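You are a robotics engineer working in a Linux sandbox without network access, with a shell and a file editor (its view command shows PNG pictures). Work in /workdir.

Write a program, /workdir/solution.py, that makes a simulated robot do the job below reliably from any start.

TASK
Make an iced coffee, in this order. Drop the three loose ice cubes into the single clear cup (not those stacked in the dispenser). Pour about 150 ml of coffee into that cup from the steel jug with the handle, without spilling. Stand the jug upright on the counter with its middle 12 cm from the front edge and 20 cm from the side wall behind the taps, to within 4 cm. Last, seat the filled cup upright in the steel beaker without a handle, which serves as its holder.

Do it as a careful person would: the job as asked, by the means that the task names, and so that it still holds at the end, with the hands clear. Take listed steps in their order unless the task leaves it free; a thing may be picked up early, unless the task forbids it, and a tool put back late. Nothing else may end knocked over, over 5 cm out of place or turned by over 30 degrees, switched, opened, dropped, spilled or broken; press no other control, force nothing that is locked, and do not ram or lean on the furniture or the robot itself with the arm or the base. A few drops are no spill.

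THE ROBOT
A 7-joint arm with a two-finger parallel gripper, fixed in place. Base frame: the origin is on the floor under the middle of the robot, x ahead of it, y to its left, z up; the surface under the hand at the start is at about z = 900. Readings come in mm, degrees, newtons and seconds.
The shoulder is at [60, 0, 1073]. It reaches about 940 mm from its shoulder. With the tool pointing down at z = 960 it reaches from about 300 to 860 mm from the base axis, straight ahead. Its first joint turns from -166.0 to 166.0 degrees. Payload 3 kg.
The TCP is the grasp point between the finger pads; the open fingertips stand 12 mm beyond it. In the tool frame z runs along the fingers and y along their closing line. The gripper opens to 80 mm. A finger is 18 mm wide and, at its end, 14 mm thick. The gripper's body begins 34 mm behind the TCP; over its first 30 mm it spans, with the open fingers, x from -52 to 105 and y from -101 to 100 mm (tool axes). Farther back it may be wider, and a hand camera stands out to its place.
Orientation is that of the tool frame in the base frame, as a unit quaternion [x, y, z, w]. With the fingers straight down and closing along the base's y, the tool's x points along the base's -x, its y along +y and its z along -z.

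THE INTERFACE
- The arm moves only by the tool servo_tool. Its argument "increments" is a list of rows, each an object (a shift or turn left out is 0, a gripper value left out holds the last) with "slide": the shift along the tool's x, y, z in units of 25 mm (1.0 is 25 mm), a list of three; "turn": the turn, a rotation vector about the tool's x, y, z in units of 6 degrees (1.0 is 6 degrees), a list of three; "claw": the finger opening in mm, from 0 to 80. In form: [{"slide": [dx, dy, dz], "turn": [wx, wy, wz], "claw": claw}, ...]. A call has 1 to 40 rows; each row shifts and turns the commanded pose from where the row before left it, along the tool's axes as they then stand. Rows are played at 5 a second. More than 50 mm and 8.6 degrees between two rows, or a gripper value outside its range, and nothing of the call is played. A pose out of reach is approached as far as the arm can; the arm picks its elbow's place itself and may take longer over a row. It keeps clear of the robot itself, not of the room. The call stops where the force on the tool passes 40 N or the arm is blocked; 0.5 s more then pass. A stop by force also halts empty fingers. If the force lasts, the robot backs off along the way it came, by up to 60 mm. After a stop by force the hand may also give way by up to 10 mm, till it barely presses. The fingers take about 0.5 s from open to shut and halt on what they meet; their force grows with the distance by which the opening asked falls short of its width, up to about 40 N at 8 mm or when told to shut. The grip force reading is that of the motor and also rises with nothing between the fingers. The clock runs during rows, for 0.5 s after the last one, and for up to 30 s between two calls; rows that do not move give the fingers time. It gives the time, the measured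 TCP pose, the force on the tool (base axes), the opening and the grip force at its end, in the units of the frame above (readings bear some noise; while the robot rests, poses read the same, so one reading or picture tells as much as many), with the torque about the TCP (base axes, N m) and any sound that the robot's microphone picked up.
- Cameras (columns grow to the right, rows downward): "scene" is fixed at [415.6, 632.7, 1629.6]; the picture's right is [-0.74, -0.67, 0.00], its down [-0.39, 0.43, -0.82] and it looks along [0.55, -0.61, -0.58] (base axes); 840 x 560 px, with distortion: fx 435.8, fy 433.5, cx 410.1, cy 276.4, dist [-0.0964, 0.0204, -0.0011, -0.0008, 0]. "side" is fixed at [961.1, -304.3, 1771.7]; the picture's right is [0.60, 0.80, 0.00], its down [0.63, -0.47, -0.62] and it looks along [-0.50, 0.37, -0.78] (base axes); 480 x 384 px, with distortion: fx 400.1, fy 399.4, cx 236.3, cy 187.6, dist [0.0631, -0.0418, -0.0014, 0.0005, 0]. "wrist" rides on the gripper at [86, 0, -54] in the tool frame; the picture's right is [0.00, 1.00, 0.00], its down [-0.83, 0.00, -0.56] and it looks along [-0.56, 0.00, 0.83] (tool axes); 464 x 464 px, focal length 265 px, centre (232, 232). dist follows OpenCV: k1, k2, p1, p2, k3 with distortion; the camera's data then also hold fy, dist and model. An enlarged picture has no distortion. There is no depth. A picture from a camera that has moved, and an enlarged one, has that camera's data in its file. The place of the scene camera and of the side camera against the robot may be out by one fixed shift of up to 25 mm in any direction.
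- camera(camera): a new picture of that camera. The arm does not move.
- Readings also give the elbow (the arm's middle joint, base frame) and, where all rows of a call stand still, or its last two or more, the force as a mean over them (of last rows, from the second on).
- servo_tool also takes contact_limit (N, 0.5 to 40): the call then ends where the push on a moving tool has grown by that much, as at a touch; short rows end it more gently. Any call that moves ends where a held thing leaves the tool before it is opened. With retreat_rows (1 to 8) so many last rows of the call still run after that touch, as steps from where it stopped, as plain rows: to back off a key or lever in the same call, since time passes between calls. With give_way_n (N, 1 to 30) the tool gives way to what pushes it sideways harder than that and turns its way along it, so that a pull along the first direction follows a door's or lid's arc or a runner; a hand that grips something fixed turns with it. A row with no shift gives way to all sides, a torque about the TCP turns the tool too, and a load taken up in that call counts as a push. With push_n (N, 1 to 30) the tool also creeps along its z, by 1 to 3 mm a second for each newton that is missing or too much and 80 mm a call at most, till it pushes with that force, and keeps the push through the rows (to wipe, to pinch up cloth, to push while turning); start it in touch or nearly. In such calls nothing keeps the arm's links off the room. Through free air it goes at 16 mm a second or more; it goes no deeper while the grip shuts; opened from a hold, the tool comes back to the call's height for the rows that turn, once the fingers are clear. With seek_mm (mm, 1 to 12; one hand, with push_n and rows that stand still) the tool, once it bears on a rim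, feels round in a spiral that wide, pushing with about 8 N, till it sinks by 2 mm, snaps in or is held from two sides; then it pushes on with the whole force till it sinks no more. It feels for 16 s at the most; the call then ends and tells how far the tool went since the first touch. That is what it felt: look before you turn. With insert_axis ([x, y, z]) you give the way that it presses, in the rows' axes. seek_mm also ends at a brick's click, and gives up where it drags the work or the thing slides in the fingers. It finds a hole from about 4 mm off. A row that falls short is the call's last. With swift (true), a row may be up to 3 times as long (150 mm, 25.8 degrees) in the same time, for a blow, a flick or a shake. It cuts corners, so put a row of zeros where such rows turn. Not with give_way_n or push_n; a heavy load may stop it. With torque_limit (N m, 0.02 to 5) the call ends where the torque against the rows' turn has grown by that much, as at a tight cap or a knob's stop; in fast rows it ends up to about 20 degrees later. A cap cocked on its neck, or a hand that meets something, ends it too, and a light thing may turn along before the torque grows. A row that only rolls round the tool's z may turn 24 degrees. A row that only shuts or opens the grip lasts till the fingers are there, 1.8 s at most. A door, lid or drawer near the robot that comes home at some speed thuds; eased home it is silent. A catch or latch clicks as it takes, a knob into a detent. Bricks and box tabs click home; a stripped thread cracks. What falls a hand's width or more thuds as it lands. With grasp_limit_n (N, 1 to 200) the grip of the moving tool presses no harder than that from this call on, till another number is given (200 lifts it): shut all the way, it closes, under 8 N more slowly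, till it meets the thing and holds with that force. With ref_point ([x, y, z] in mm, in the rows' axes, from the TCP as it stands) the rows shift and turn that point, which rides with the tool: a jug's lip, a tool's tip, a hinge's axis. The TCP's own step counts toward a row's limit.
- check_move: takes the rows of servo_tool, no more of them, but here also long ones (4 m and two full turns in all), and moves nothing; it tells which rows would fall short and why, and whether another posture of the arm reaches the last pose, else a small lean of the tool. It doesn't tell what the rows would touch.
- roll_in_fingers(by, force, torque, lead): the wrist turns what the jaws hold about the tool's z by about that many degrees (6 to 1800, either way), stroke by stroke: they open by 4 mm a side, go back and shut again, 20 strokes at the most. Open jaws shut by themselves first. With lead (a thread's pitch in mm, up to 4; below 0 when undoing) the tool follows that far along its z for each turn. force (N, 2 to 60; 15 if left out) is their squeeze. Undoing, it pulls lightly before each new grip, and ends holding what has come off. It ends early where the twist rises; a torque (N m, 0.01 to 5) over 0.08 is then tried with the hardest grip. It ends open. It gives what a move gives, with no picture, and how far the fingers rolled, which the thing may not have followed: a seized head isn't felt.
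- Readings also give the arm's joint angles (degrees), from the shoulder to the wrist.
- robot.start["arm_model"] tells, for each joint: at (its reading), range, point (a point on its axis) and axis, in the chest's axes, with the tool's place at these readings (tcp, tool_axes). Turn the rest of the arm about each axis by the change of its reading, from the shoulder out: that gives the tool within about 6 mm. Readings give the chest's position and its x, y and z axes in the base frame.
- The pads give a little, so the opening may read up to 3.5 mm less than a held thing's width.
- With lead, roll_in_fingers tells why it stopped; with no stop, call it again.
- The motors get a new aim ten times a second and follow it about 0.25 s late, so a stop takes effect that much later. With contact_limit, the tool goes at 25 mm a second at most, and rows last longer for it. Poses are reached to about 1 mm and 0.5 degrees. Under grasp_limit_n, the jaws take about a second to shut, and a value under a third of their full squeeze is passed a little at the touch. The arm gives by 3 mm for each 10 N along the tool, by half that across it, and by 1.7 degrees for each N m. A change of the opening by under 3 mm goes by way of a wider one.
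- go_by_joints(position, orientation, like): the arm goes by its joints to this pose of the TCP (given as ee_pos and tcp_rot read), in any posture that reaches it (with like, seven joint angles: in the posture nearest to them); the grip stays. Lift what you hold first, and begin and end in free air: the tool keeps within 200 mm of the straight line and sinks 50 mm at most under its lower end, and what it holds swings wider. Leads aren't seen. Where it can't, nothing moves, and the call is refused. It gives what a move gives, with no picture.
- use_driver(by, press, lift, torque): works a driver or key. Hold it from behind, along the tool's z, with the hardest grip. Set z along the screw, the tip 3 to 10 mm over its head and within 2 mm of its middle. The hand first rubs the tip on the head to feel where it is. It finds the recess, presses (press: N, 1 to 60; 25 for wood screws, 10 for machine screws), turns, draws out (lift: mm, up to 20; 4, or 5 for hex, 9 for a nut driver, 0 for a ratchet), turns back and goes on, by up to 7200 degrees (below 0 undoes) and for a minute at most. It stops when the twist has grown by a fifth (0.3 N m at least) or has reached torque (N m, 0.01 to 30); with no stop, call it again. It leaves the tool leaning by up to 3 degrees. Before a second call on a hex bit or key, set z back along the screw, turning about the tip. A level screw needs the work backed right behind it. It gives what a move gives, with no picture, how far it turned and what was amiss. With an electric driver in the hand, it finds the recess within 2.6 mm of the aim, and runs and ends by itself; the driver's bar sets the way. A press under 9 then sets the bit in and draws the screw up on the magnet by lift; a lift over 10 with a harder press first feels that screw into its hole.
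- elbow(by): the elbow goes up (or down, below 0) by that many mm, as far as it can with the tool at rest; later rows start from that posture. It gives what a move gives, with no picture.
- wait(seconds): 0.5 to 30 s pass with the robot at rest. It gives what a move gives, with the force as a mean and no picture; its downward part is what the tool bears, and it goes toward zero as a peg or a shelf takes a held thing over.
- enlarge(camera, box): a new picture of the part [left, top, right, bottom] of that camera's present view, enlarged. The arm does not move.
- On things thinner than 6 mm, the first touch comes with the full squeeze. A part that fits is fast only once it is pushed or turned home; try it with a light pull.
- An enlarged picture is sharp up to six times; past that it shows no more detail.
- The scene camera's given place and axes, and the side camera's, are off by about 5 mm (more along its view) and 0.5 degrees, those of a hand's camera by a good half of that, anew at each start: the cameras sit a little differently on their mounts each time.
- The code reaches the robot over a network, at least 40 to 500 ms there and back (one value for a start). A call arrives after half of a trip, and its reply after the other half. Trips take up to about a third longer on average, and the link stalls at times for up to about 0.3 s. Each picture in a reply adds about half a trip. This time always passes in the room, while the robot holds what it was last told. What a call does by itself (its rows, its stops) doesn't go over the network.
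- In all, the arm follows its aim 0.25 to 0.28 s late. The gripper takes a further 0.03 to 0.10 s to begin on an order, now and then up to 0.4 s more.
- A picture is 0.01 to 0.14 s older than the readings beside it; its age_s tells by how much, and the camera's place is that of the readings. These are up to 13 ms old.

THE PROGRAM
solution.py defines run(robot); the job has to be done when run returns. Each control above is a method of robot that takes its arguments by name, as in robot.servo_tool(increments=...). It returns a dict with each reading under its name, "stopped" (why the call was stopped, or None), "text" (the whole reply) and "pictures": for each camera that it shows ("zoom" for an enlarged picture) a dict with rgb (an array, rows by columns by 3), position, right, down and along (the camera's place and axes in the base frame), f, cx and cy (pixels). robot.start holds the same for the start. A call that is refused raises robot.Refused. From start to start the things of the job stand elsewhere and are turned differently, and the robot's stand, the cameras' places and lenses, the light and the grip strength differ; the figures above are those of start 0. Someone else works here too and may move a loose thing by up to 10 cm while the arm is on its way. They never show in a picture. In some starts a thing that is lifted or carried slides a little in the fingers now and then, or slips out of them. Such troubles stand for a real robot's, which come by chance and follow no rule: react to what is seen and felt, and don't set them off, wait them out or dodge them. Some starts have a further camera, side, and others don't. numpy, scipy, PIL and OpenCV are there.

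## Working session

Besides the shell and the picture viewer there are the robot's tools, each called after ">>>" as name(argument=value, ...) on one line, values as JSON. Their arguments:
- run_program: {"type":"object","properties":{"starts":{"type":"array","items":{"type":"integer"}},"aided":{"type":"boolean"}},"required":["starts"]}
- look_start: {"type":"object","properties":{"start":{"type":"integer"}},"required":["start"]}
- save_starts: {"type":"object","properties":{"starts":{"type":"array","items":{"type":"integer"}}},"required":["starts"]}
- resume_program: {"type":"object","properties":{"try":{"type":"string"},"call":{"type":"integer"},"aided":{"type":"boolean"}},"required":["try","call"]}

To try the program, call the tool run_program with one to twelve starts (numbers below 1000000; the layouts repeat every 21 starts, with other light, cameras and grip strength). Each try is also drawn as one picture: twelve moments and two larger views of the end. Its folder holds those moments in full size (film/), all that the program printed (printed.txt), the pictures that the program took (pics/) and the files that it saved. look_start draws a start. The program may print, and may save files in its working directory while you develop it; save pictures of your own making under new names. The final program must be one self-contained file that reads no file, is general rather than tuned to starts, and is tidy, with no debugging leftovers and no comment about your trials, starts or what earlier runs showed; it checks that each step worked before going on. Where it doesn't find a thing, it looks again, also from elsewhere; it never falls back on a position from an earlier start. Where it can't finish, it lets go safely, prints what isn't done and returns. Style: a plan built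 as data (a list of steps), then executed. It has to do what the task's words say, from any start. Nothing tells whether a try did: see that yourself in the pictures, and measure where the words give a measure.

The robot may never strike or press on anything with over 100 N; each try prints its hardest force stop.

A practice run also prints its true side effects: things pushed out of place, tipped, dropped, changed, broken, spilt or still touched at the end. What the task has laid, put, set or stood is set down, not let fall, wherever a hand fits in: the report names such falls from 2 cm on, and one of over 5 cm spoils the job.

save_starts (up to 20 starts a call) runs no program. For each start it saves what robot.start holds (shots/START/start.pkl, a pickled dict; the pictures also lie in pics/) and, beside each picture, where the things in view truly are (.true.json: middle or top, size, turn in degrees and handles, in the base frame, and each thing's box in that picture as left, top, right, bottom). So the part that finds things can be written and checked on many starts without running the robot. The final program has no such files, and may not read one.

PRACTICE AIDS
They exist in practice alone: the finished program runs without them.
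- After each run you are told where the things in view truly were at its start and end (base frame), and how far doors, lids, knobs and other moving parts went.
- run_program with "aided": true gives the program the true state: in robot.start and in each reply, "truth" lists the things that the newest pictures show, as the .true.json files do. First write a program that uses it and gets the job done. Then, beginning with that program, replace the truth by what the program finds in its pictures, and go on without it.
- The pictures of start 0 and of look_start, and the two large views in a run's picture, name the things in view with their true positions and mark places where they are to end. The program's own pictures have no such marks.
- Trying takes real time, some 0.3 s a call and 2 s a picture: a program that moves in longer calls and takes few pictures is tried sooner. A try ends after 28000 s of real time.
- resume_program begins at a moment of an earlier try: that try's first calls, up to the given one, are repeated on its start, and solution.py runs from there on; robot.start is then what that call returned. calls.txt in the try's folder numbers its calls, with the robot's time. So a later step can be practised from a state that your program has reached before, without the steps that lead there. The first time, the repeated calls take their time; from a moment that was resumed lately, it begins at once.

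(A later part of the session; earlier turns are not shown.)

```bash
cd /workdir; mkdir -p v; cat > mont.py <<'E'
import sys,cv2,numpy as np
def montage(ims,cols,out=None,labels=None):
    h=max(i.shape[0] for i in ims); w=max(i.shape[1] for i in ims)
    rows=(len(ims)+cols-1)//cols
    M=np.zeros((rows*h,cols*w,3),np.uint8)
    for k,i in enumerate(ims):
        if i.ndim==2: i=cv2.cvtColor(i,cv2.COLOR_GRAY2BGR)
        r,c=divmod(k,cols); M[r*h:r*h+i.shape[0],c*w:c*w+i.shape[1]]=i
        if labels: cv2.putText(M,str(labels[k]),(c*w+4,r*h+18),0,0.6,(0,255,0),2)
    if out: cv2.imwrite(out,M)
    return M
if __name__=='__main__':
    out=sys.argv[1]; cols=int(sys.argv[2]); sc=float(sys.argv[3]); fs=sys.argv[4:]
    ims=[cv2.resize(cv2.imread(f),None,fx=sc,fy=sc,interpolation=cv2.INTER_AREA if sc<1 else cv2.INTER_CUBIC) for f in fs]
    montage(ims,cols,out,[f.replace('shots/','').replace('/pics','').replace('.png','')[-22:] for f in fs])
E
python3 mont.py v/a.png 3 0.75 shots/{1,2,3,4,6,7,9,13,18}/pics/000_scene.png; python3 mont.py v/b.png 4 1 shots/{1,2,3,4,5,6,7,8,9,10,11,12}/pics/000_wrist.png
```

```text
(no output)
```

View /workdir/v/a.png

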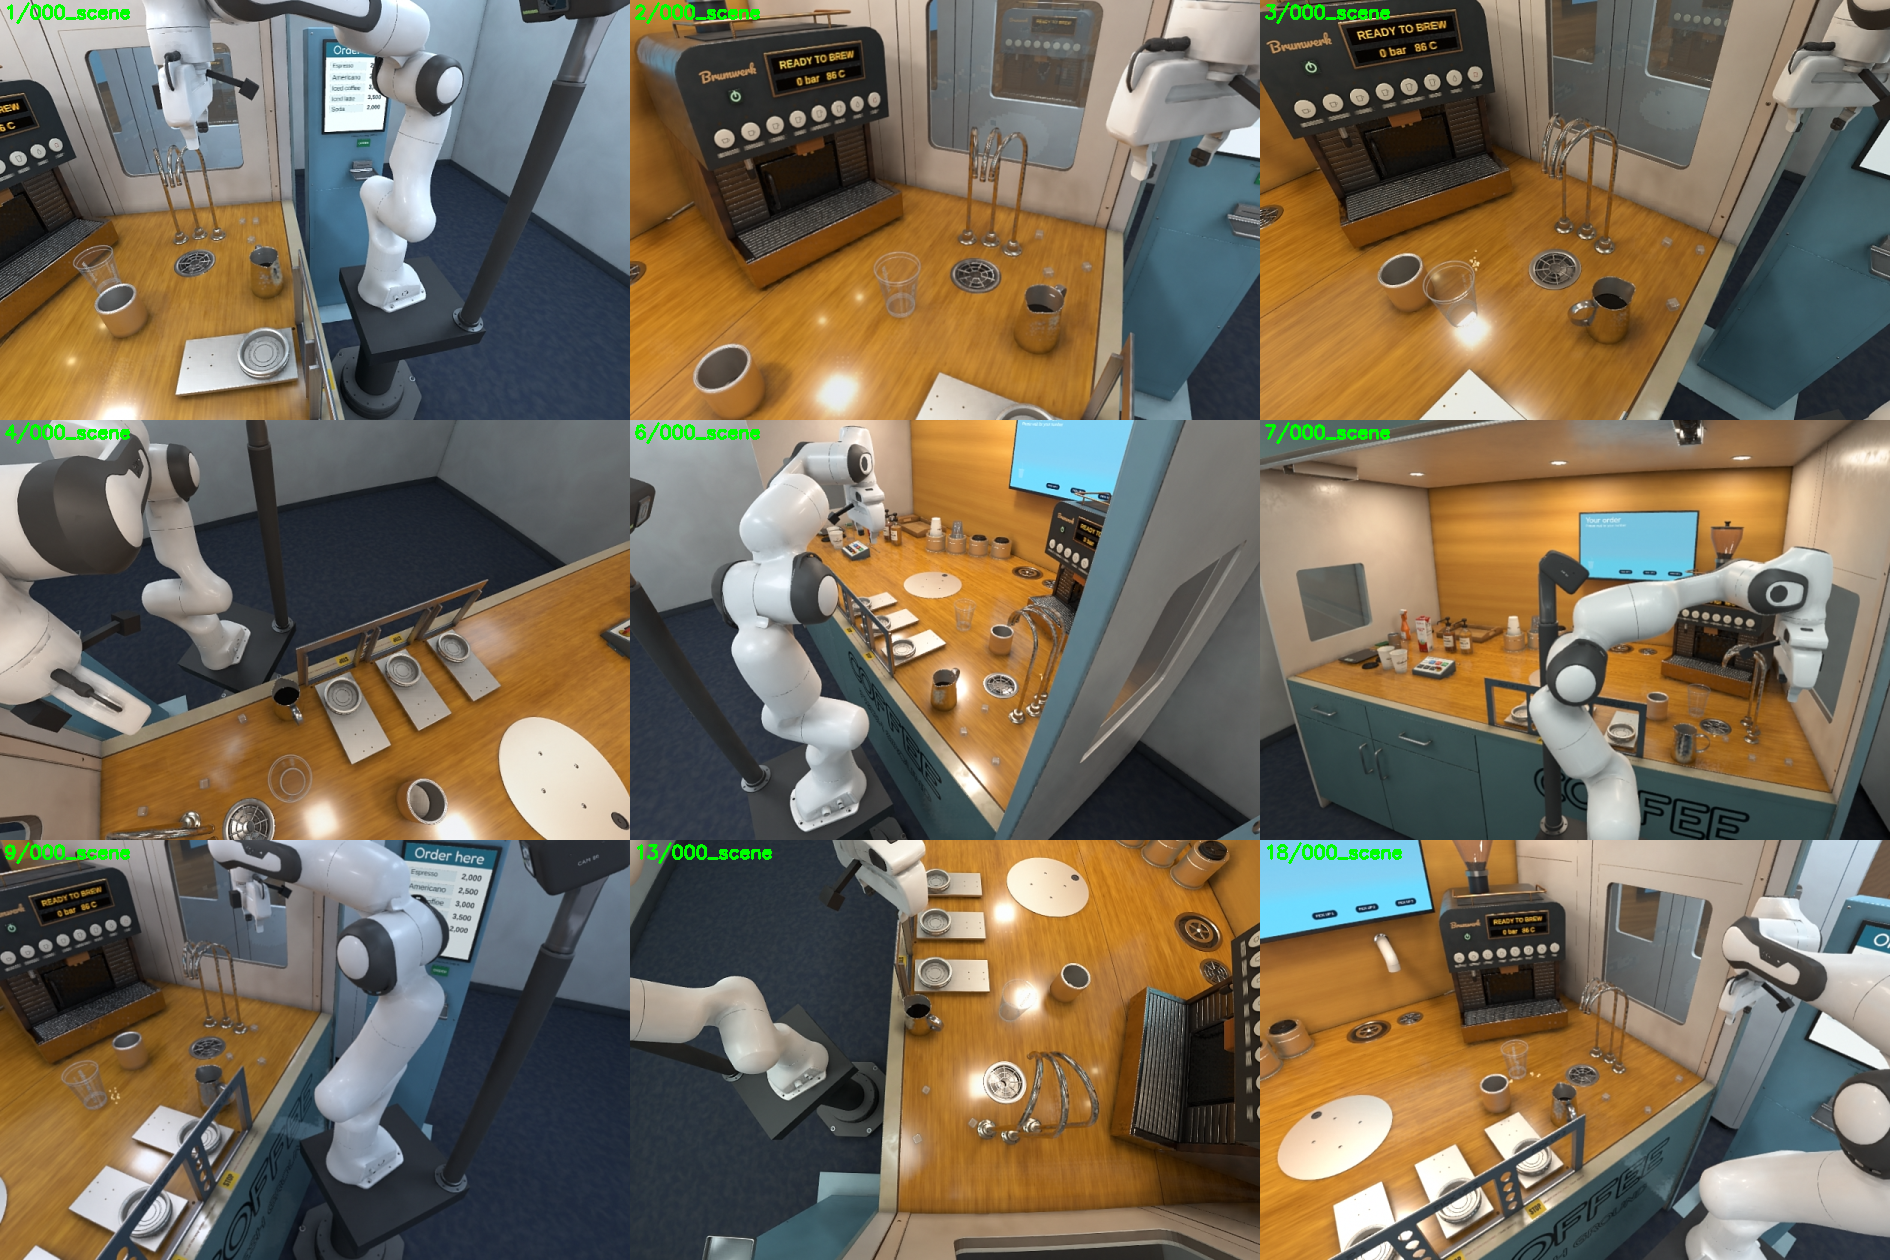

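View /workdir/v/b.png

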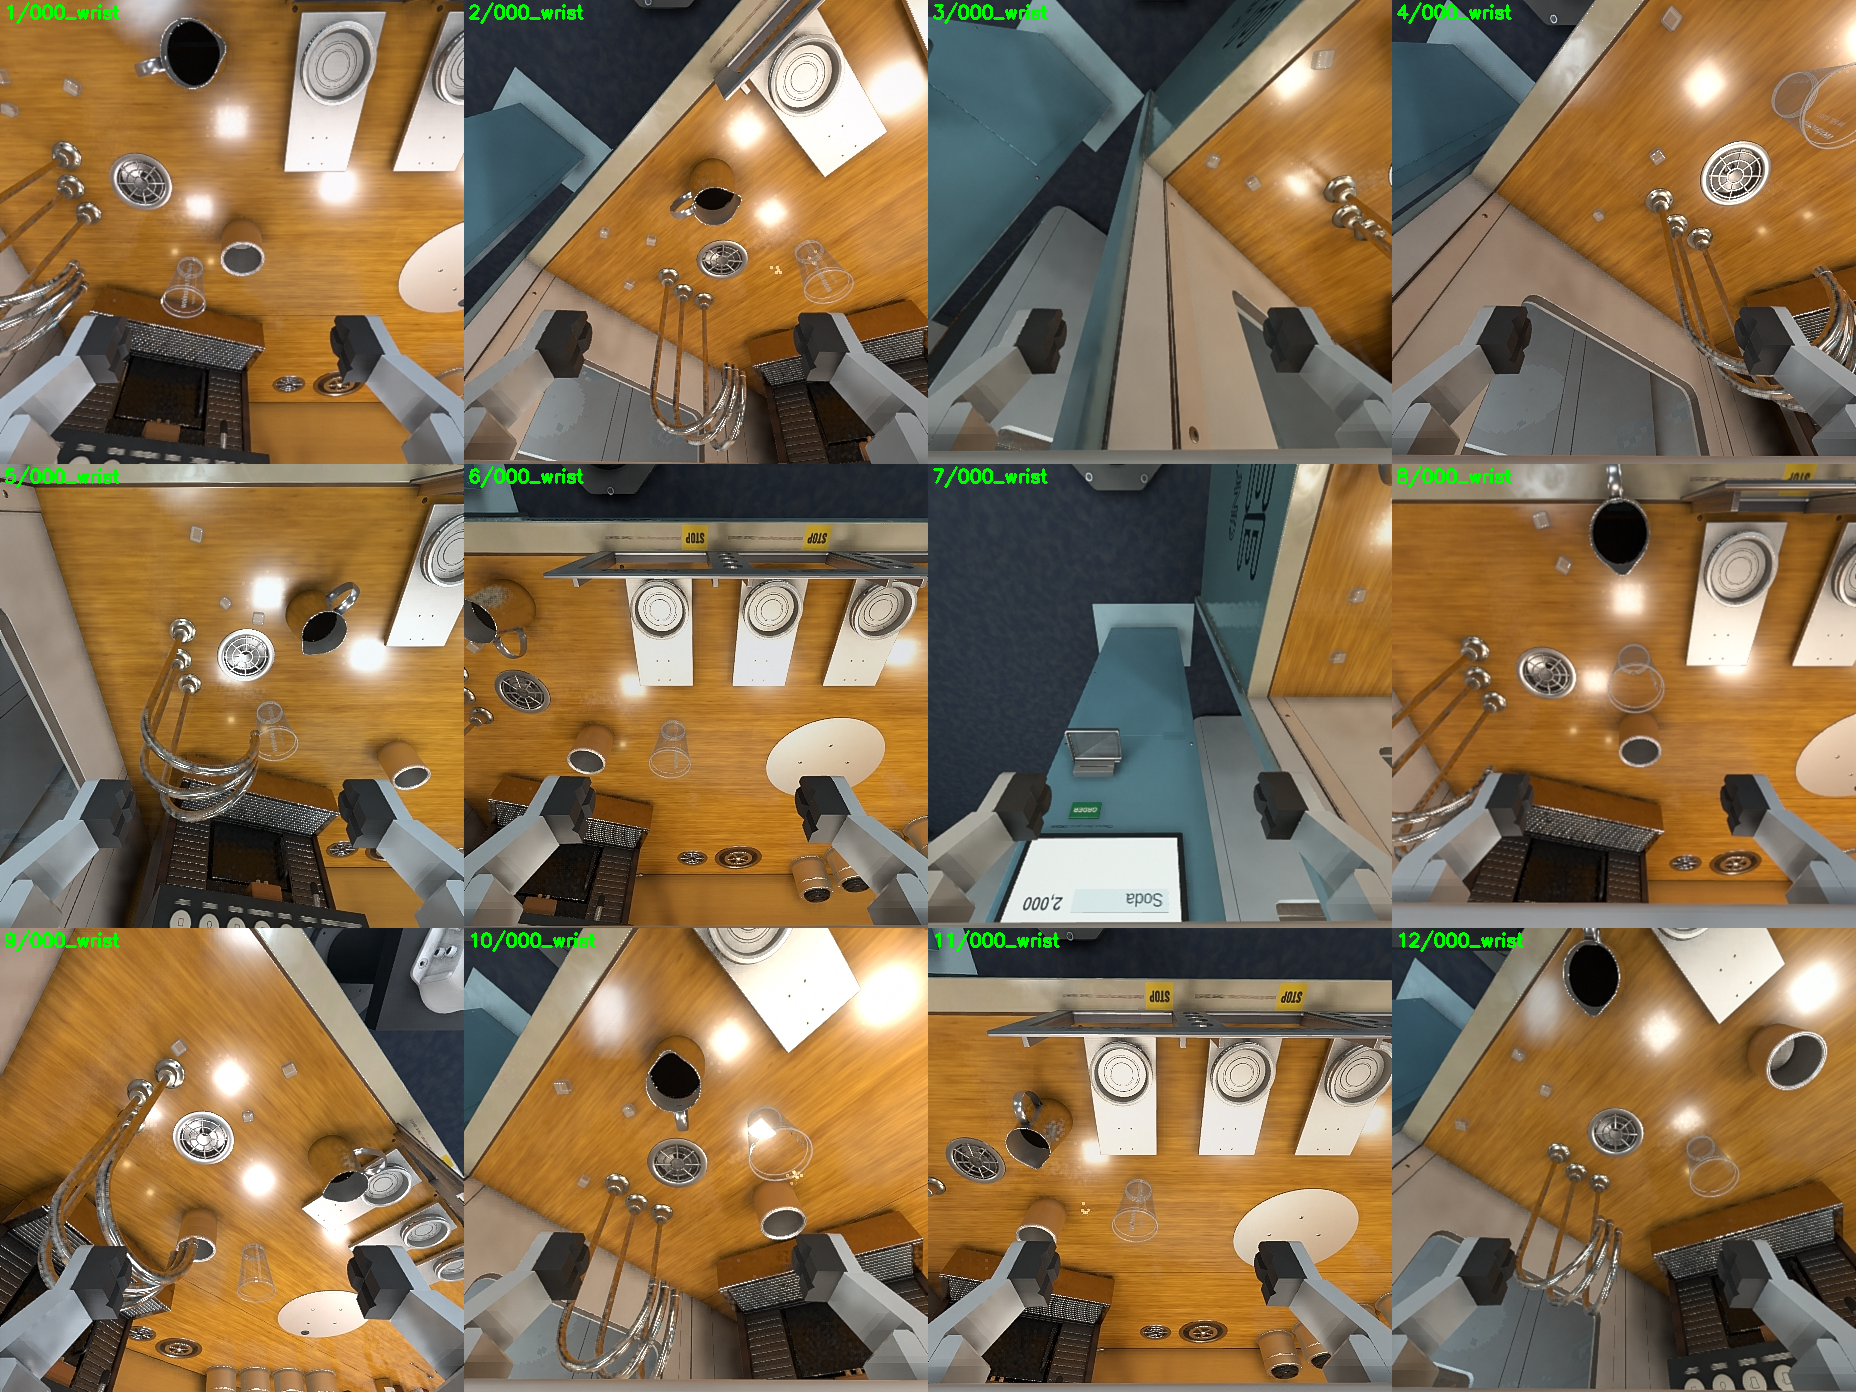

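```bash
cd /workdir; cat > lay.py <<'E'
import json,pickle,glob,numpy as np
def truth(i):
    T={}
    for c in ['wrist','scene','side']:
        try: t=json.load(open(f'/workdir/shots/{i}/pics/000_{c}.true.json'))
        except: continue
        for th in t['things']:
            T[(th['name'],tuple(th.get('centre',th.get('top'))))]=th
    return list(T.values())
def frame(things):
    c=[t for t in things if t['name']=='right counter corner'][0]
    a=np.radians(c['yaw']+90); R=np.array([[np.cos(a),-np.sin(a)],[np.sin(a),np.cos(a)]])
    o=np.array(c['top'][:2])-R@np.array([160,310])
    return o,a,R
if __name__=='__main__':
  for i in range(21):
    s=pickle.load(open(f'shots/{i}/start.pkl','rb'))
    T=truth(i); o,a,R=frame(T)
    f=lambda p:tuple(int(round(x)) for x in R.T@(np.array(p[:2])-o))
    g=lambda n:[t for t in T if t['name']==n]
    j=g('steel milk jug')[0]
    print(i,'yaw',round(np.degrees(a)),'base',f([0,0]),'tcp',f(s['ee_pos']),'ice',[f(t['centre']) for t in g('ice cube')],'cup',f(g('plastic cup')[0]['centre']),round(np.hypot(*g('plastic cup')[0]['centre'][:2])),'bk',f(g('steel beaker')[0]['centre']),round(np.hypot(*g('steel beaker')[0]['centre'][:2])),'jug',f(j['centre']),round((j['yaw']-np.degrees(a)+180)%360-180), 'cam',f(s['pictures']['scene']['position']))
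E
python3 lay.py
```

```text
0 yaw 0 base (-250, 440) tcp (100, 293) ice [(191, 178), (219, 128), (177, 284)] cup (339, 443) 589 bk (507, 685) 796 jug (128, 433) 142 cam (166, 1073)
1 yaw 0 base (-300, 390) tcp (206, 510) ice [(150, 147), (165, 257), (198, 141)] cup (552, 409) 852 bk (458, 531) 771 jug (126, 443) -77 cam (96, 1016)
2 yaw 45 base (-351, 740) tcp (63, 516) ice [(224, 119), (175, 263), (90, 206)] cup (446, 492) 835 bk (598, 790) 950 jug (159, 435) -113 cam (168, 916)
3 yaw 45 base (-350, 390) tcp (-23, 63) ice [(73, 268), (156, 105), (78, 81)] cup (407, 541) 772 bk (529, 576) 898 jug (174, 398) 55 cam (52, 690)
4 yaw 45 base (-300, 390) tcp (129, 264) ice [(208, 258), (86, 388), (215, 105)] cup (282, 460) 586 bk (439, 707) 804 jug (115, 520) 7 cam (321, 467)
5 yaw 0 base (-250, 340) tcp (178, 304) ice [(250, 352), (113, 245), (221, 290)] cup (477, 391) 729 bk (615, 735) 951 jug (227, 458) 144 cam (-19, 819)
6 yaw 0 base (-300, 390) tcp (80, 730) ice [(214, 282), (106, 254), (118, 132)] cup (445, 674) 797 bk (469, 476) 774 jug (148, 392) 19 cam (-237, -91)
7 yaw 90 base (-350, 640) tcp (-193, 247) ice [(160, 101), (150, 217), (242, 298)] cup (416, 408) 800 bk (346, 565) 700 jug (99, 423) -91 cam (-974, 430)
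8 yaw 0 base (-300, 340) tcp (161, 492) ice [(131, 394), (72, 369), (72, 93)] cup (296, 508) 619 bk (465, 522) 786 jug (68, 482) -174 cam (-73, 821)
9 yaw -45 base (-250, 440) tcp (164, 247) ice [(129, 341), (231, 189), (235, 354)] cup (499, 656) 779 bk (511, 476) 762 jug (160, 539) 164 cam (-313, 1056)
10 yaw 45 base (-300, 440) tcp (201, 513) ice [(91, 315), (224, 167), (193, 359)] cup (378, 512) 682 bk (533, 421) 832 jug (215, 464) -38 cam (107, 748)
11 yaw 0 base (-350, 390) tcp (95, 728) ice [(142, 262), (200, 267), (124, 198)] cup (409, 682) 813 bk (479, 458) 832 jug (212, 516) -176 cam (-110, 876)
12 yaw 45 base (-300, 390) tcp (210, 477) ice [(90, 121), (168, 307), (96, 325)] cup (488, 443) 790 bk (408, 653) 756 jug (106, 524) 135 cam (202, 794)
13 yaw -45 base (-350, 390) tcp (48, 602) ice [(96, 180), (241, 221), (116, 309)] cup (360, 543) 726 bk (543, 623) 923 jug (109, 498) -34 cam (159, 201)
14 yaw 0 base (-250, 340) tcp (181, 450) ice [(238, 140), (200, 204), (86, 155)] cup (360, 590) 659 bk (560, 316) 810 jug (142, 433) 32 cam (-32, 818)
15 yaw 0 base (-250, 440) tcp (278, 340) ice [(209, 258), (197, 85), (111, 111)] cup (413, 685) 707 bk (550, 435) 800 jug (133, 472) -63 cam (165, 1074)
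16 yaw 45 base (-350, 540) tcp (165, 335) ice [(101, 94), (159, 282), (101, 257)] cup (419, 610) 772 bk (509, 349) 879 jug (107, 514) -45 cam (52, 840)
17 yaw 45 base (-300, 690) tcp (250, 608) ice [(239, 299), (217, 335), (149, 125)] cup (521, 321) 900 bk (402, 652) 703 jug (230, 496) -146 cam (215, 866)
18 yaw 0 base (-350, 390) tcp (-32, 122) ice [(194, 348), (103, 81), (72, 282)] cup (479, 512) 838 bk (389, 637) 779 jug (195, 508) 163 cam (-282, 876)
19 yaw 0 base (-200, 290) tcp (227, 533) ice [(168, 162), (212, 216), (233, 106)] cup (466, 613) 740 bk (659, 631) 924 jug (167, 512) 146 cam (26, 918)
20 yaw 0 base (-200, 390) tcp (253, 366) ice [(149, 155), (180, 197), (249, 135)] cup (434, 588) 664 bk (633, 757) 910 jug (103, 481) -176 cam (38, 876)
```

>>> look_start(start=7)

```text
time: 0.0
ee_pos: [393.4, 157.4, 1328.8]
tcp_rot: [0.0, 1.0, 0.0, 0.0]
wrist_force: [-0.3, 0.1, -0.2]
torque: [-0.03, 0.0, -0.02]
opening: 80.2
grip_force: 0.0
joint angles: [15.7, -29.7, 6.4, 109.5, 3.2, 100.0, 21.8]
elbow: [-24.6, -12.1, 1388.9]
chest position: [0.1, 0.2, 1073.1]
chest axes: [[1.0, 0.0, 0.0], [0.0, 1.0, 0.0], [0.0, 0.0, 1.0]]
pictures: runs/003_start7/pics/000_scene.png, runs/003_start7/pics/000_wrist.png, runs/003_start7/pics/000_side.png
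```

```bash
cd /workdir; python3 mont.py v/a.png 4 1 shots/{1,2,3,4,5,6,7,8,9,10,12,13}/pics/000_side.png
```

```text
(no output)
```

View /workdir/v/a.png

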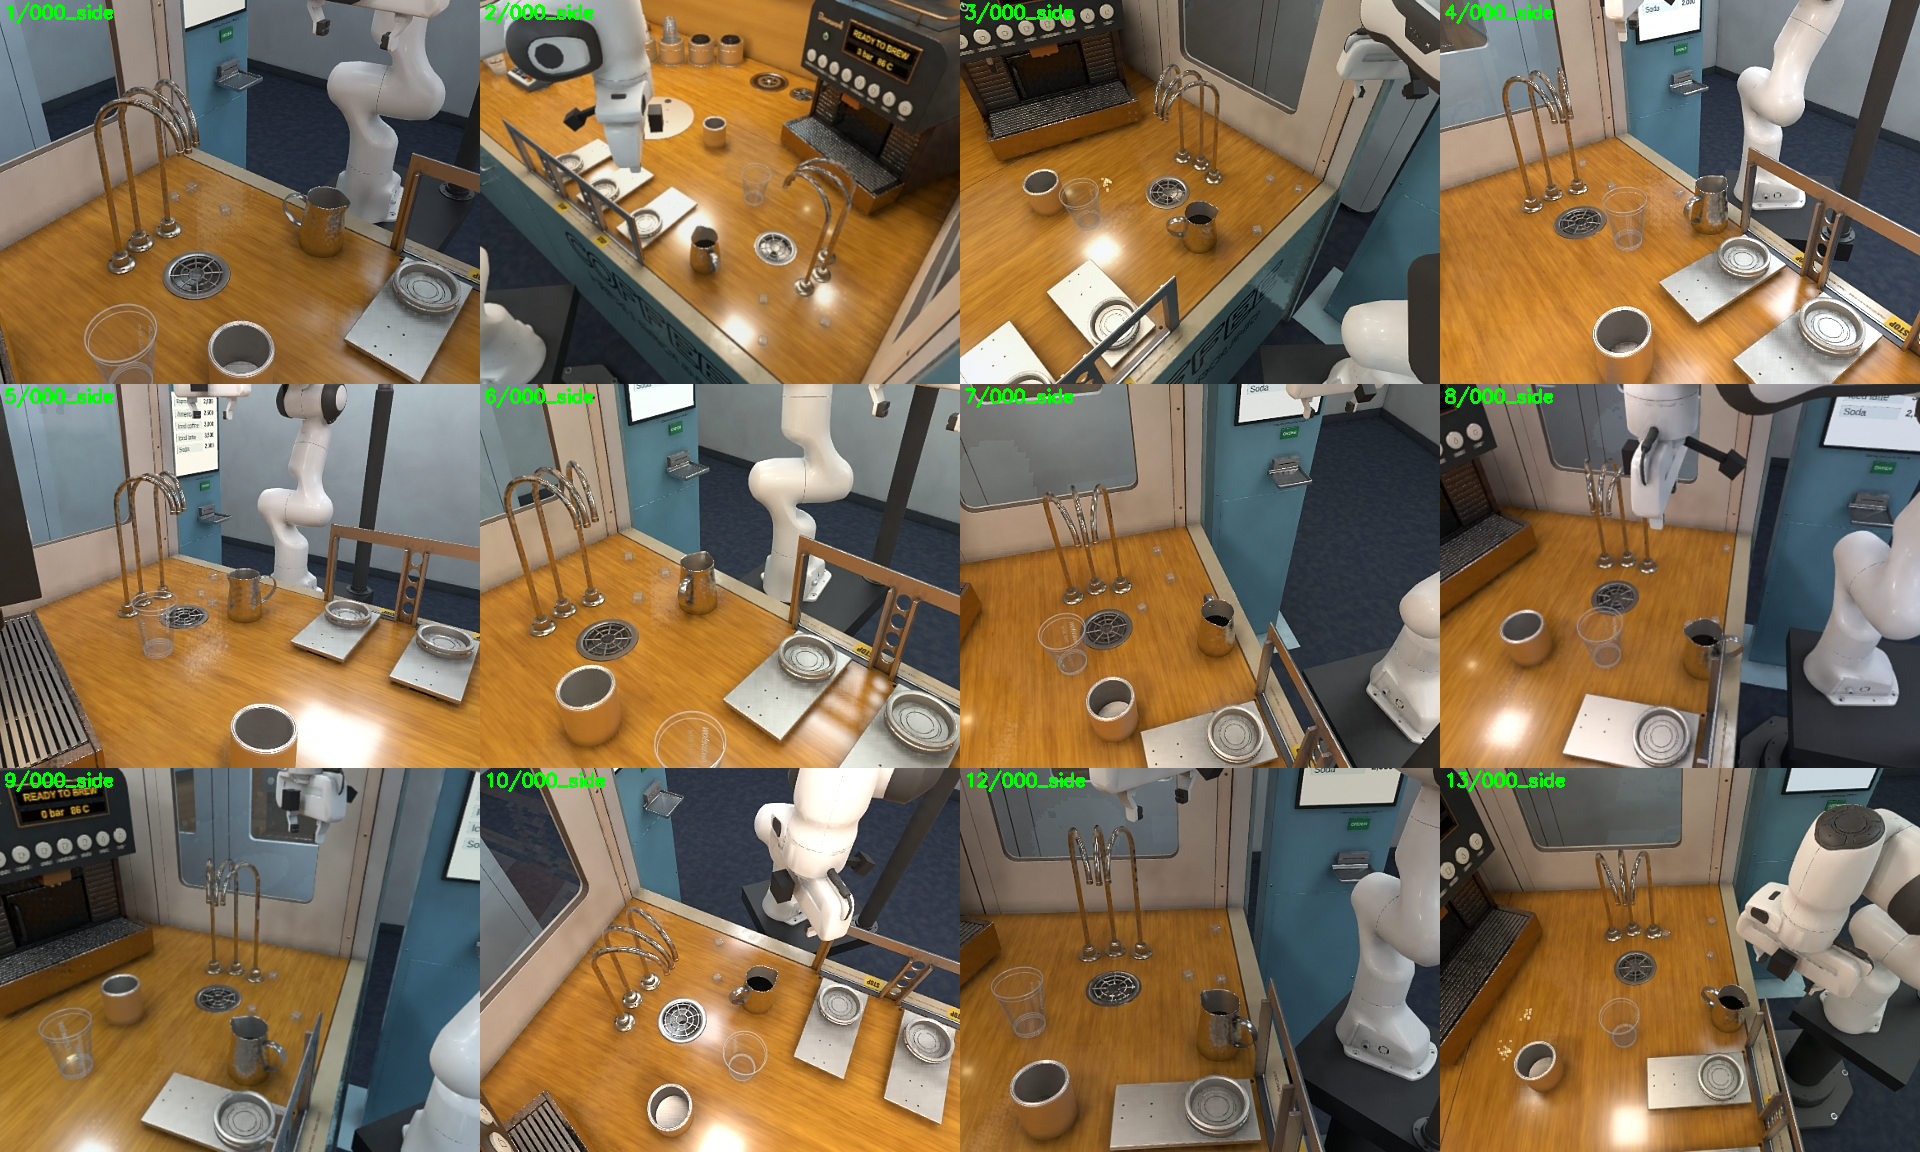

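View /workdir/runs/003_start7/pics/000_scene.png

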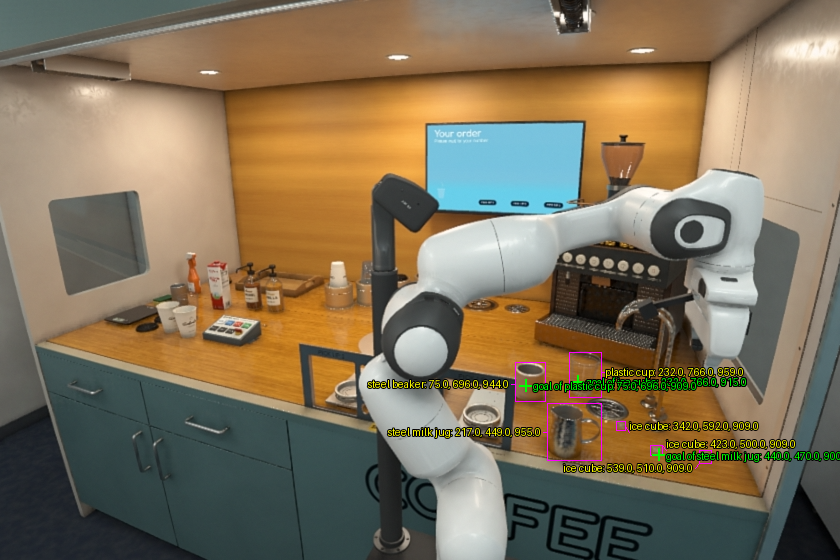

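```bash
cd /workdir; cat > geo.py <<'E'
import json,pickle,numpy as np,cv2
from lay import truth,frame
def proj(p,P):
    P=np.asarray(P,float); d=P-np.asarray(p['position'])
    z=d@np.asarray(p['along']); zz=np.where(z>1,z,np.nan)
    x=d@np.asarray(p['right'])/zz; y=d@np.asarray(p['down'])/zz
    if p.get('dist') is not None:
        k1,k2,p1,p2,k3=p['dist']; r2=x*x+y*y
        r2=np.where(r2<2.0,r2,np.nan)
        g=1+r2*(k1+r2*(k2+r2*k3))
        x,y=x*g+2*p1*x*y+p2*(r2+2*x*x),y*g+p1*(r2+2*y*y)+2*p2*x*y
    return np.stack([p['cx']+p['f']*x,p['cy']+p.get('fy',p['f'])*y],-1)
def ray(p,uv):
    uv=np.asarray(uv,float).reshape(-1,2)
    K=np.array([[p['f'],0,p['cx']],[0,p.get('fy',p['f']),p['cy']],[0,0,1]])
    d=np.asarray(p['dist'],float) if p.get('dist') is not None else None
    xy=cv2.undistortPoints(uv.reshape(-1,1,2),K,d).reshape(-1,2)
    r=xy[:,:1]*np.asarray(p['right'])+xy[:,1:]*np.asarray(p['down'])+np.asarray(p['along'])
    return r/np.linalg.norm(r,axis=1,keepdims=True)
def tocounter(p,o,a):
    R=np.array([[np.cos(a),-np.sin(a),0],[np.sin(a),np.cos(a),0],[0,0,1]])
    q=dict(p); q['position']=R.T@(np.asarray(p['position'])-np.array([o[0],o[1],900]))
    for k in ('right','down','along'): q[k]=R.T@np.asarray(p[k])
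    return q
def load(i):
    s=pickle.load(open(f'/workdir/shots/{i}/start.pkl','rb')); T=truth(i); o,a,R=frame(T)
    return s,T,o,a,{c:tocounter(p,o,a) for c,p in s['pictures'].items()}
def warp(p,P):
    uv=proj(p,P).astype(np.float32); h,w=p['rgb'].shape[:2]
    ok=(uv[...,0]>=0)&(uv[...,0]<=w-1)&(uv[...,1]>=0)&(uv[...,1]<=h-1)
    uv=np.nan_to_num(uv,nan=-1)
    return cv2.remap(p['rgb'],uv[...,0],uv[...,1],cv2.INTER_LINEAR),ok
E
cat > t1.py <<'E'
from geo import *
u=np.arange(-150,1150,1.0); v=np.arange(-100,1400,1.0)
U,V=np.meshgrid(u,v,indexing='ij'); P=np.stack([U,V,0*U],-1)
S=[]
for i in range(40):
    s,T,o,a,C=load(i)
    im,ok=warp(C['wrist'],P)
    uv=proj(C['wrist'],P); ok&=~((uv[...,1]>300)&(np.abs(uv[...,0]-232)>90))&(uv[...,1]<425)
    im=im.astype(np.float16); im[~ok]=np.nan; S.append(im)
M=np.zeros(P.shape,np.uint8)
for r in range(0,len(u),100):
    M[r:r+100]=np.nan_to_num(np.nanmedian(np.stack([x[r:r+100] for x in S]).astype(np.float32),0))
M=M[...,::-1].copy(); cv2.imwrite('v/top_raw.png',M)
for x in range(-100,1150,100): cv2.line(M,(0,x+150),(1500,x+150),(0,255,0),1); cv2.putText(M,str(x),(0,x+148),0,.5,(0,255,0))
for x in range(-100,1400,100): cv2.line(M,(x+100,0),(x+100,1300),(0,255,0),1); cv2.putText(M,str(x),(x+102,12),0,.5,(0,255,0))
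cv2.imwrite('v/top.png',M)
E
python3 t1.py 2>&1 | tail -3
```

```text
/workdir/t1.py:12: RuntimeWarning: All-NaN slice encountered
  M[r:r+100]=np.nan_to_num(np.nanmedian(np.stack([x[r:r+100] for x in S]).astype(np.float32),0))
```

View /workdir/v/top.png

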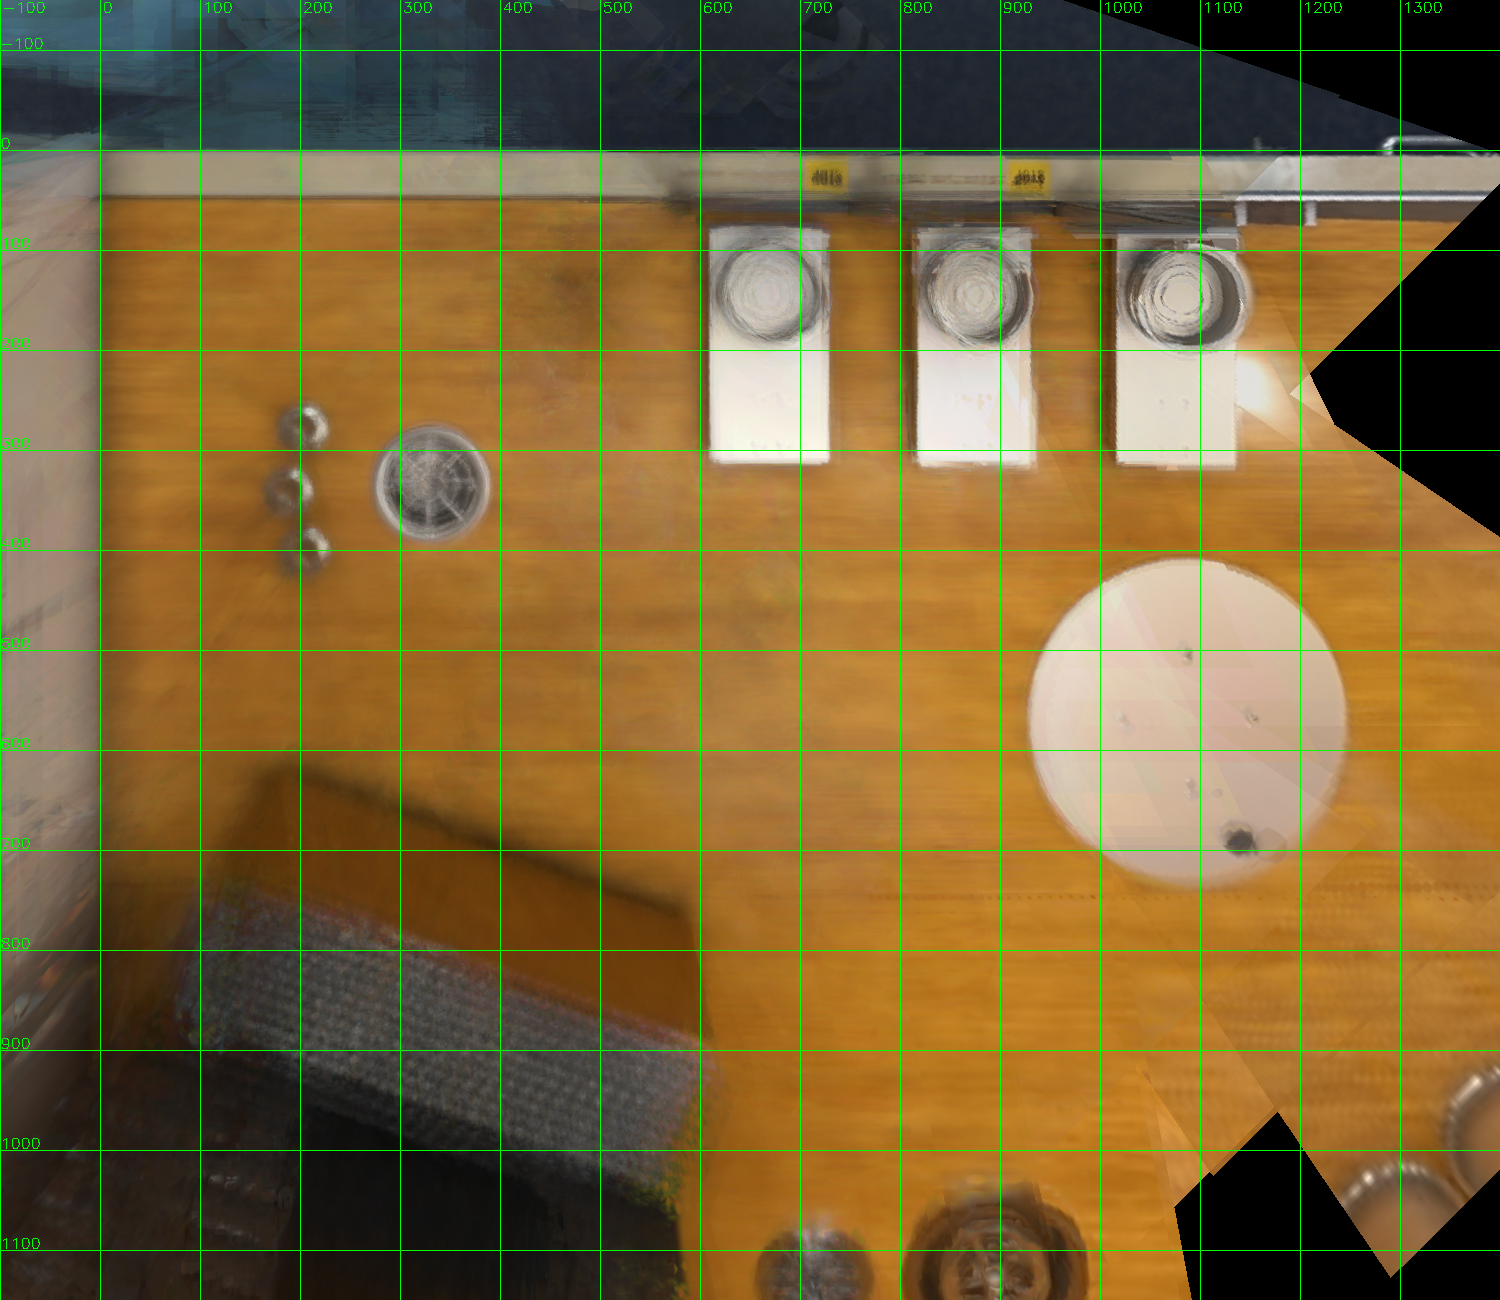

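```bash
cd /workdir; cat > xlib.py <<'E'
import numpy as np, time, pickle
from scipy.spatial.transform import Rotation as Rot, Slerp
CAM_P=np.array([86,0,-54.]); CAM_A=np.array([-0.5629,0,0.8264])
def unit(v): v=np.asarray(v,float); return v/np.linalg.norm(v)
def Rz(a): return Rot.from_euler('z',a,degrees=True).as_matrix()
def Ry(a): return Rot.from_euler('y',a,degrees=True).as_matrix()
def Rx(a): return Rot.from_euler('x',a,degrees=True).as_matrix()
DOWN=np.diag([-1.,1,-1])
def proj(p,P):
    d=np.asarray(P,float)-p['position']; z=d@p['along']
    return np.stack([p['cx']+p['f']*(d@p['right'])/z,p['cy']+p.get('fy',p['f'])*(d@p['down'])/z],-1)
class X:
    def __init__(s,robot):
        s.r=robot; s.last=robot.start; s.sync(); s.log=[]
    def sync(s):
        s.p=np.array(s.last['ee_pos'],float); s.R=Rot.from_quat(s.last['tcp_rot']).as_matrix()
    def rows(s,poses,step=30,turn=6,claw=None):
        rows=[]; p,R=s.p,s.R
        for p1,R1 in poses:
            p1=np.asarray(p1,float); rv=Rot.from_matrix(R.T@R1).as_rotvec()
            n=int(max(1,np.ceil(np.linalg.norm(p1-p)/step),np.ceil(np.degrees(np.linalg.norm(rv))/turn)))
            d=(p1-p)/n
            for k in range(n):
                row={'slide':list(R.T@d/25),'turn':list(np.degrees(rv)/n/6)}
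                if claw is not None: row['claw']=claw
                rows.append(row); R=R@Rot.from_rotvec(rv/n).as_matrix()
            p=p1
        return rows,p,R
    def go(s,p,R=None,step=30,turn=6,claw=None,quiet=False,**kw):
        return s.path([(p,s.R if R is None else R)],step,turn,claw,quiet,**kw)
    def path(s,poses,step=30,turn=6,claw=None,quiet=False,**kw):
        rows,p,R=s.rows(poses,step,turn,claw)
        for k in range(0,len(rows),40):
            t=time.time(); s.last=s.r.servo_tool(increments=rows[k:k+40],**kw)
            if s.last['stopped']: break
        s.sync()
        if not quiet: print('go',np.round(p,1),'got',s.last['ee_pos'],'ang err',round(np.degrees(Rot.from_matrix(R.T@s.R).magnitude()),2),'t',s.last['time'],'F',s.last['wrist_force'],'T',s.last['torque'],'op',s.last['opening'],s.last['grip_force'],'q',s.last['joint angles'],'stop',s.last['stopped'],list(s.last.get('pictures',{})))
        return s.last
    def claw(s,w,**kw):
        s.last=s.r.servo_tool(increments=[{'claw':w}],**kw); s.sync(); print('claw',w,s.last['opening'],s.last['grip_force'],s.last['wrist_force'],s.last['torque'],s.last['stopped']); return s.last
    def campose(s,target,dist,az,el):
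        a=Rz(az)@np.array([np.cos(np.radians(el)),0,-np.sin(np.radians(el))])
        R=Rz(az)@Ry(el-55.74)@DOWN
        return np.asarray(target)-a*dist-R@CAM_P,R
    def zoom(s,P,half,cam='wrist'):
        pic=s.r.camera(camera=cam)['pictures'][cam] if cam not in s.last.get('pictures',{}) else s.last['pictures'][cam]
        c=proj(pic,P); h=half*pic['f']/np.linalg.norm(np.asarray(P)-pic['position'])
        H,W=pic['rgb'].shape[:2]
        box=[int(max(0,c[0]-h)),int(max(0,c[1]-h)),int(min(W,c[0]+h)),int(min(H,c[1]+h))]
        z=s.r.enlarge(camera=cam,box=box); q=z['pictures']['zoom']
        print('zoom',box,q['rgb'].shape,q['f'],q['cx'],q['cy'],q['along'],pic['along'])
        return q
E
cat > solution.py <<'E'
import sys; sys.path.insert(0,'/workdir')
from xlib import *
def run(robot):
    x=X(robot); T={t['name']:t for t in robot.start['truth']} if isinstance(robot.start['truth'],list) else None
    print(robot.start['truth'])
    J=np.array([378,-7,955.]); C=np.array([589,3,959.]); B=np.array([757,245,944.])
    x.go(*x.campose(J,330,0,89)); print(x.last['text']); print(x.last.keys()); x.zoom(J+[0,0,50],80)
    x.go(*x.campose(C,330,0,80)); x.zoom(C,80)
    x.go(*x.campose(B,300,20,70)); x.zoom(B,80)
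    x.go([520,100,1200],DOWN)
    x.go(*x.campose(B,260,40,30)); x.zoom(B,80)
    x.go([480,0,1200],DOWN)
    x.go(*x.campose(C,260,0,35)); x.zoom(C,80)
    x.go([400,-150,1250],DOWN)
    x.go(*x.campose(J,250,52,40)); x.zoom(J,80)
    x.zoom(J,100,'scene'); x.zoom(J,100,'side'); x.zoom(x.p+[0,0,100],220,'side'); x.zoom(x.p+[0,0,100],220,'scene')
    for t in (0.5,1,2,4,8):
        r=robot.wait(seconds=t); print(r['text'])
    print(robot.check_move(increments=[{'slide':[0,0,-40]}]))
E
```

```text
(no output)
```

>>> run_program(starts=[0], aided=true)

```text
start 0: the program ran to its end; ended at 40 s after 35 calls; force stops 0; side effects: none; picture: runs/004_start0/film.png
truly, at the start (base frame, mm): ice cube middle [441.0, -262.0, 909.0], turned 87.0 degrees; plastic cup middle [589.0, 3.0, 959.0], turned 107.0 degrees; ice cube middle [469.0, -312.0, 909.0], turned 47.0 degrees; ice cube middle [427.0, -156.0, 909.0], turned -98.0 degrees; steel milk jug middle [378.0, -7.0, 955.0], turned 142.0 degrees; right counter corner top [410.0, -130.0, 900.0], turned -90.0 degrees; steel beaker middle [757.0, 245.0, 944.0], turned 81.0 degrees
truly, at the end (base frame, mm): ice cube middle [441.0, -262.0, 909.0], turned 87.0 degrees; plastic cup middle [589.0, 3.0, 959.0], turned 107.0 degrees; ice cube middle [469.0, -312.0, 909.0], turned 47.0 degrees; ice cube middle [427.0, -156.0, 909.0], turned -98.0 degrees; steel milk jug middle [378.0, -7.0, 955.0], turned 142.0 degrees; right counter corner top [410.0, -130.0, 900.0], turned -90.0 degrees; steel beaker middle [757.0, 245.0, 944.0], turned 81.0 degrees; right pick-up tray middle [427.0, 226.0, 916.0], slid to 0.0 (shut 0.0, open 135.0)
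truly, parts that move: right pick-up tray slides from 0 (shut) to 135 (open) mm: 0 at the start, 0 to 0 on the way, 0 at the end; hot water key slides from 0 (shut) to 2 (open) mm: -0 at the start, -0 to -0 on the way, -0 at the end; americano key slides from 0 (shut) to 2 (open) mm: -0 at the start, -0 to -0 on the way, -0 at the end; rinse key slides from 0 (shut) to 2 (open) mm: -0 at the start, -0 to -0 on the way, -0 at the end; lungo key slides from 0 (shut) to 2 (open) mm: -0 at the start, -0 to -0 on the way, -0 at the end; stop key slides from 0 (shut) to 2 (open) mm: -0 at the start, -0 to -0 on the way, -0 at the end; double key slides from 0 (shut) to 2 (open) mm: -0 at the start, -0 to -0 on the way, -0 at the end; espresso key slides from 0 (shut) to 2 (open) mm: -0 at the start, -0 to -0 on the way, -0 at the end
9
grip_force: 0.1
joint angles: [-4.3, -60.6, -19.7, 164.0, -2.6, 69.1, -66.2]
elbow: [-179.8, -12.2, 1294.5]
chest position: [0.1, -0.1, 1073.1]
chest axes: [[1.0, 0.0, 0.0], [0.0, 1.0, 0.0], [0.0, 0.0, 1.0]]
time: 31.4
ee_pos: [321.4, -79.2, 1088.0]
tcp_rot: [-0.433, 0.891, 0.062, 0.122]
wrist_force: [1.0, 0.1, 0.0]
mean force: [0.0, 0.04, 0.08]
torque: [-0.01, -0.01, 0.05]
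opening: 79.9
grip_force: 0.1
joint angles: [-4.3, -60.6, -19.7, 164.0, -2.6, 69.1, -66.2]
elbow: [-179.8, -12.2, 1294.5]
chest position: [0.1, -0.1, 1073.1]
chest axes: [[1.0, 0.0, 0.0], [0.0, 1.0, 0.0], [0.0, 0.0, 1.0]]
time: 39.9
ee_pos: [321.4, -79.2, 1088.0]
tcp_rot: [-0.433, 0.891, 0.062, 0.122]
wrist_force: [-0.2, -0.3, 0.1]
mean force: [-0.01, 0.09, 0.04]
torque: [0.01, -0.02, 0.03]
opening: 79.9
grip_force: 0.0
joint angles: [-4.3, -60.6, -19.7, 164.0, -2.6, 69.1, -66.2]
elbow: [-179.8, -12.2, 1294.5]
chest position: [0.1, -0.1, 1073.1]
chest axes: [[1.0, 0.0, 0.0], [0.0, 1.0, 0.0], [0.0, 0.0, 1.0]]
{'stopped': None, 'text': 'would fall short: row 1 (row 1: the arm is stretched; short by 504.0 mm and 0.0 degrees; no clear posture reaches the last pose from here)', 'would fall short': 'row 1 (row 1: the arm is stretched; short by 504.0 mm and 0.0 degrees; no clear posture reaches the last pose from here)', 'truth': [{'name': 'ice cube', 'centre': [441.0, -262.0, 909.0], 'size': [21.0, 21.0, 19.0], 'yaw': 87.0, 'tilt': 0, 'foot_top_z': [900.0, 919.0]}, {'name': 'plastic cup', 'centre': [589.0, 3.0, 959.0], 'size': [89.0, 87.0, 118.0], 'yaw': 107.0, 'tilt': 0, 'foot_top_z': [900.0, 1018.0]}, {'name': 'ice cube', 'centre': [469.0, -312.0, 909.0], 'size': [22.0, 20.0, 19.0], 'yaw': 47.0, 'tilt': 0, 'foot_top_z': [900.0, 919.0]}, {'name': 'ice cube', 'centre': [427.0, -156.0, 909.0], 'size': [21.0, 19.0, 19.0], 'yaw': -98.0, 'tilt': 0, 'foot_top_z': [900.0, 919.0]}, {'name': 'steel milk jug', 'centre': [378.0, -7.0, 955.0], 'size': [125.0, 86.0, 110.0], 'yaw': 142.0, 'tilt': 0, 'foot_top_z': [900.0, 1010.0], 'handles': [[330.0, 31.0, 970.0]]}, {'name': 'right counter corner', 'top': [410.0, -130.0, 900.0], 'size': [440.0, 160.0], 'yaw': -90.0}, {'name': 'steel beaker',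 'centre': [757.0, 245.0, 944.0], 'size': [87.0, 87.0, 88.0], 'yaw': 81.0, 'tilt': 0, 'foot_top_z': [900.0, 988.0]}, {'name': 'right pick-up tray', 'centre': [427.0, 226.0, 916.0], 'handles': [[324.0, 226.0, 912.0]], 'moves': 'slides', 'axis': [-1.0, 0.0, 0.0], 'now': 0.0, 'shut_open': [0.0, 135.0]}], 'pictures': {}}
```

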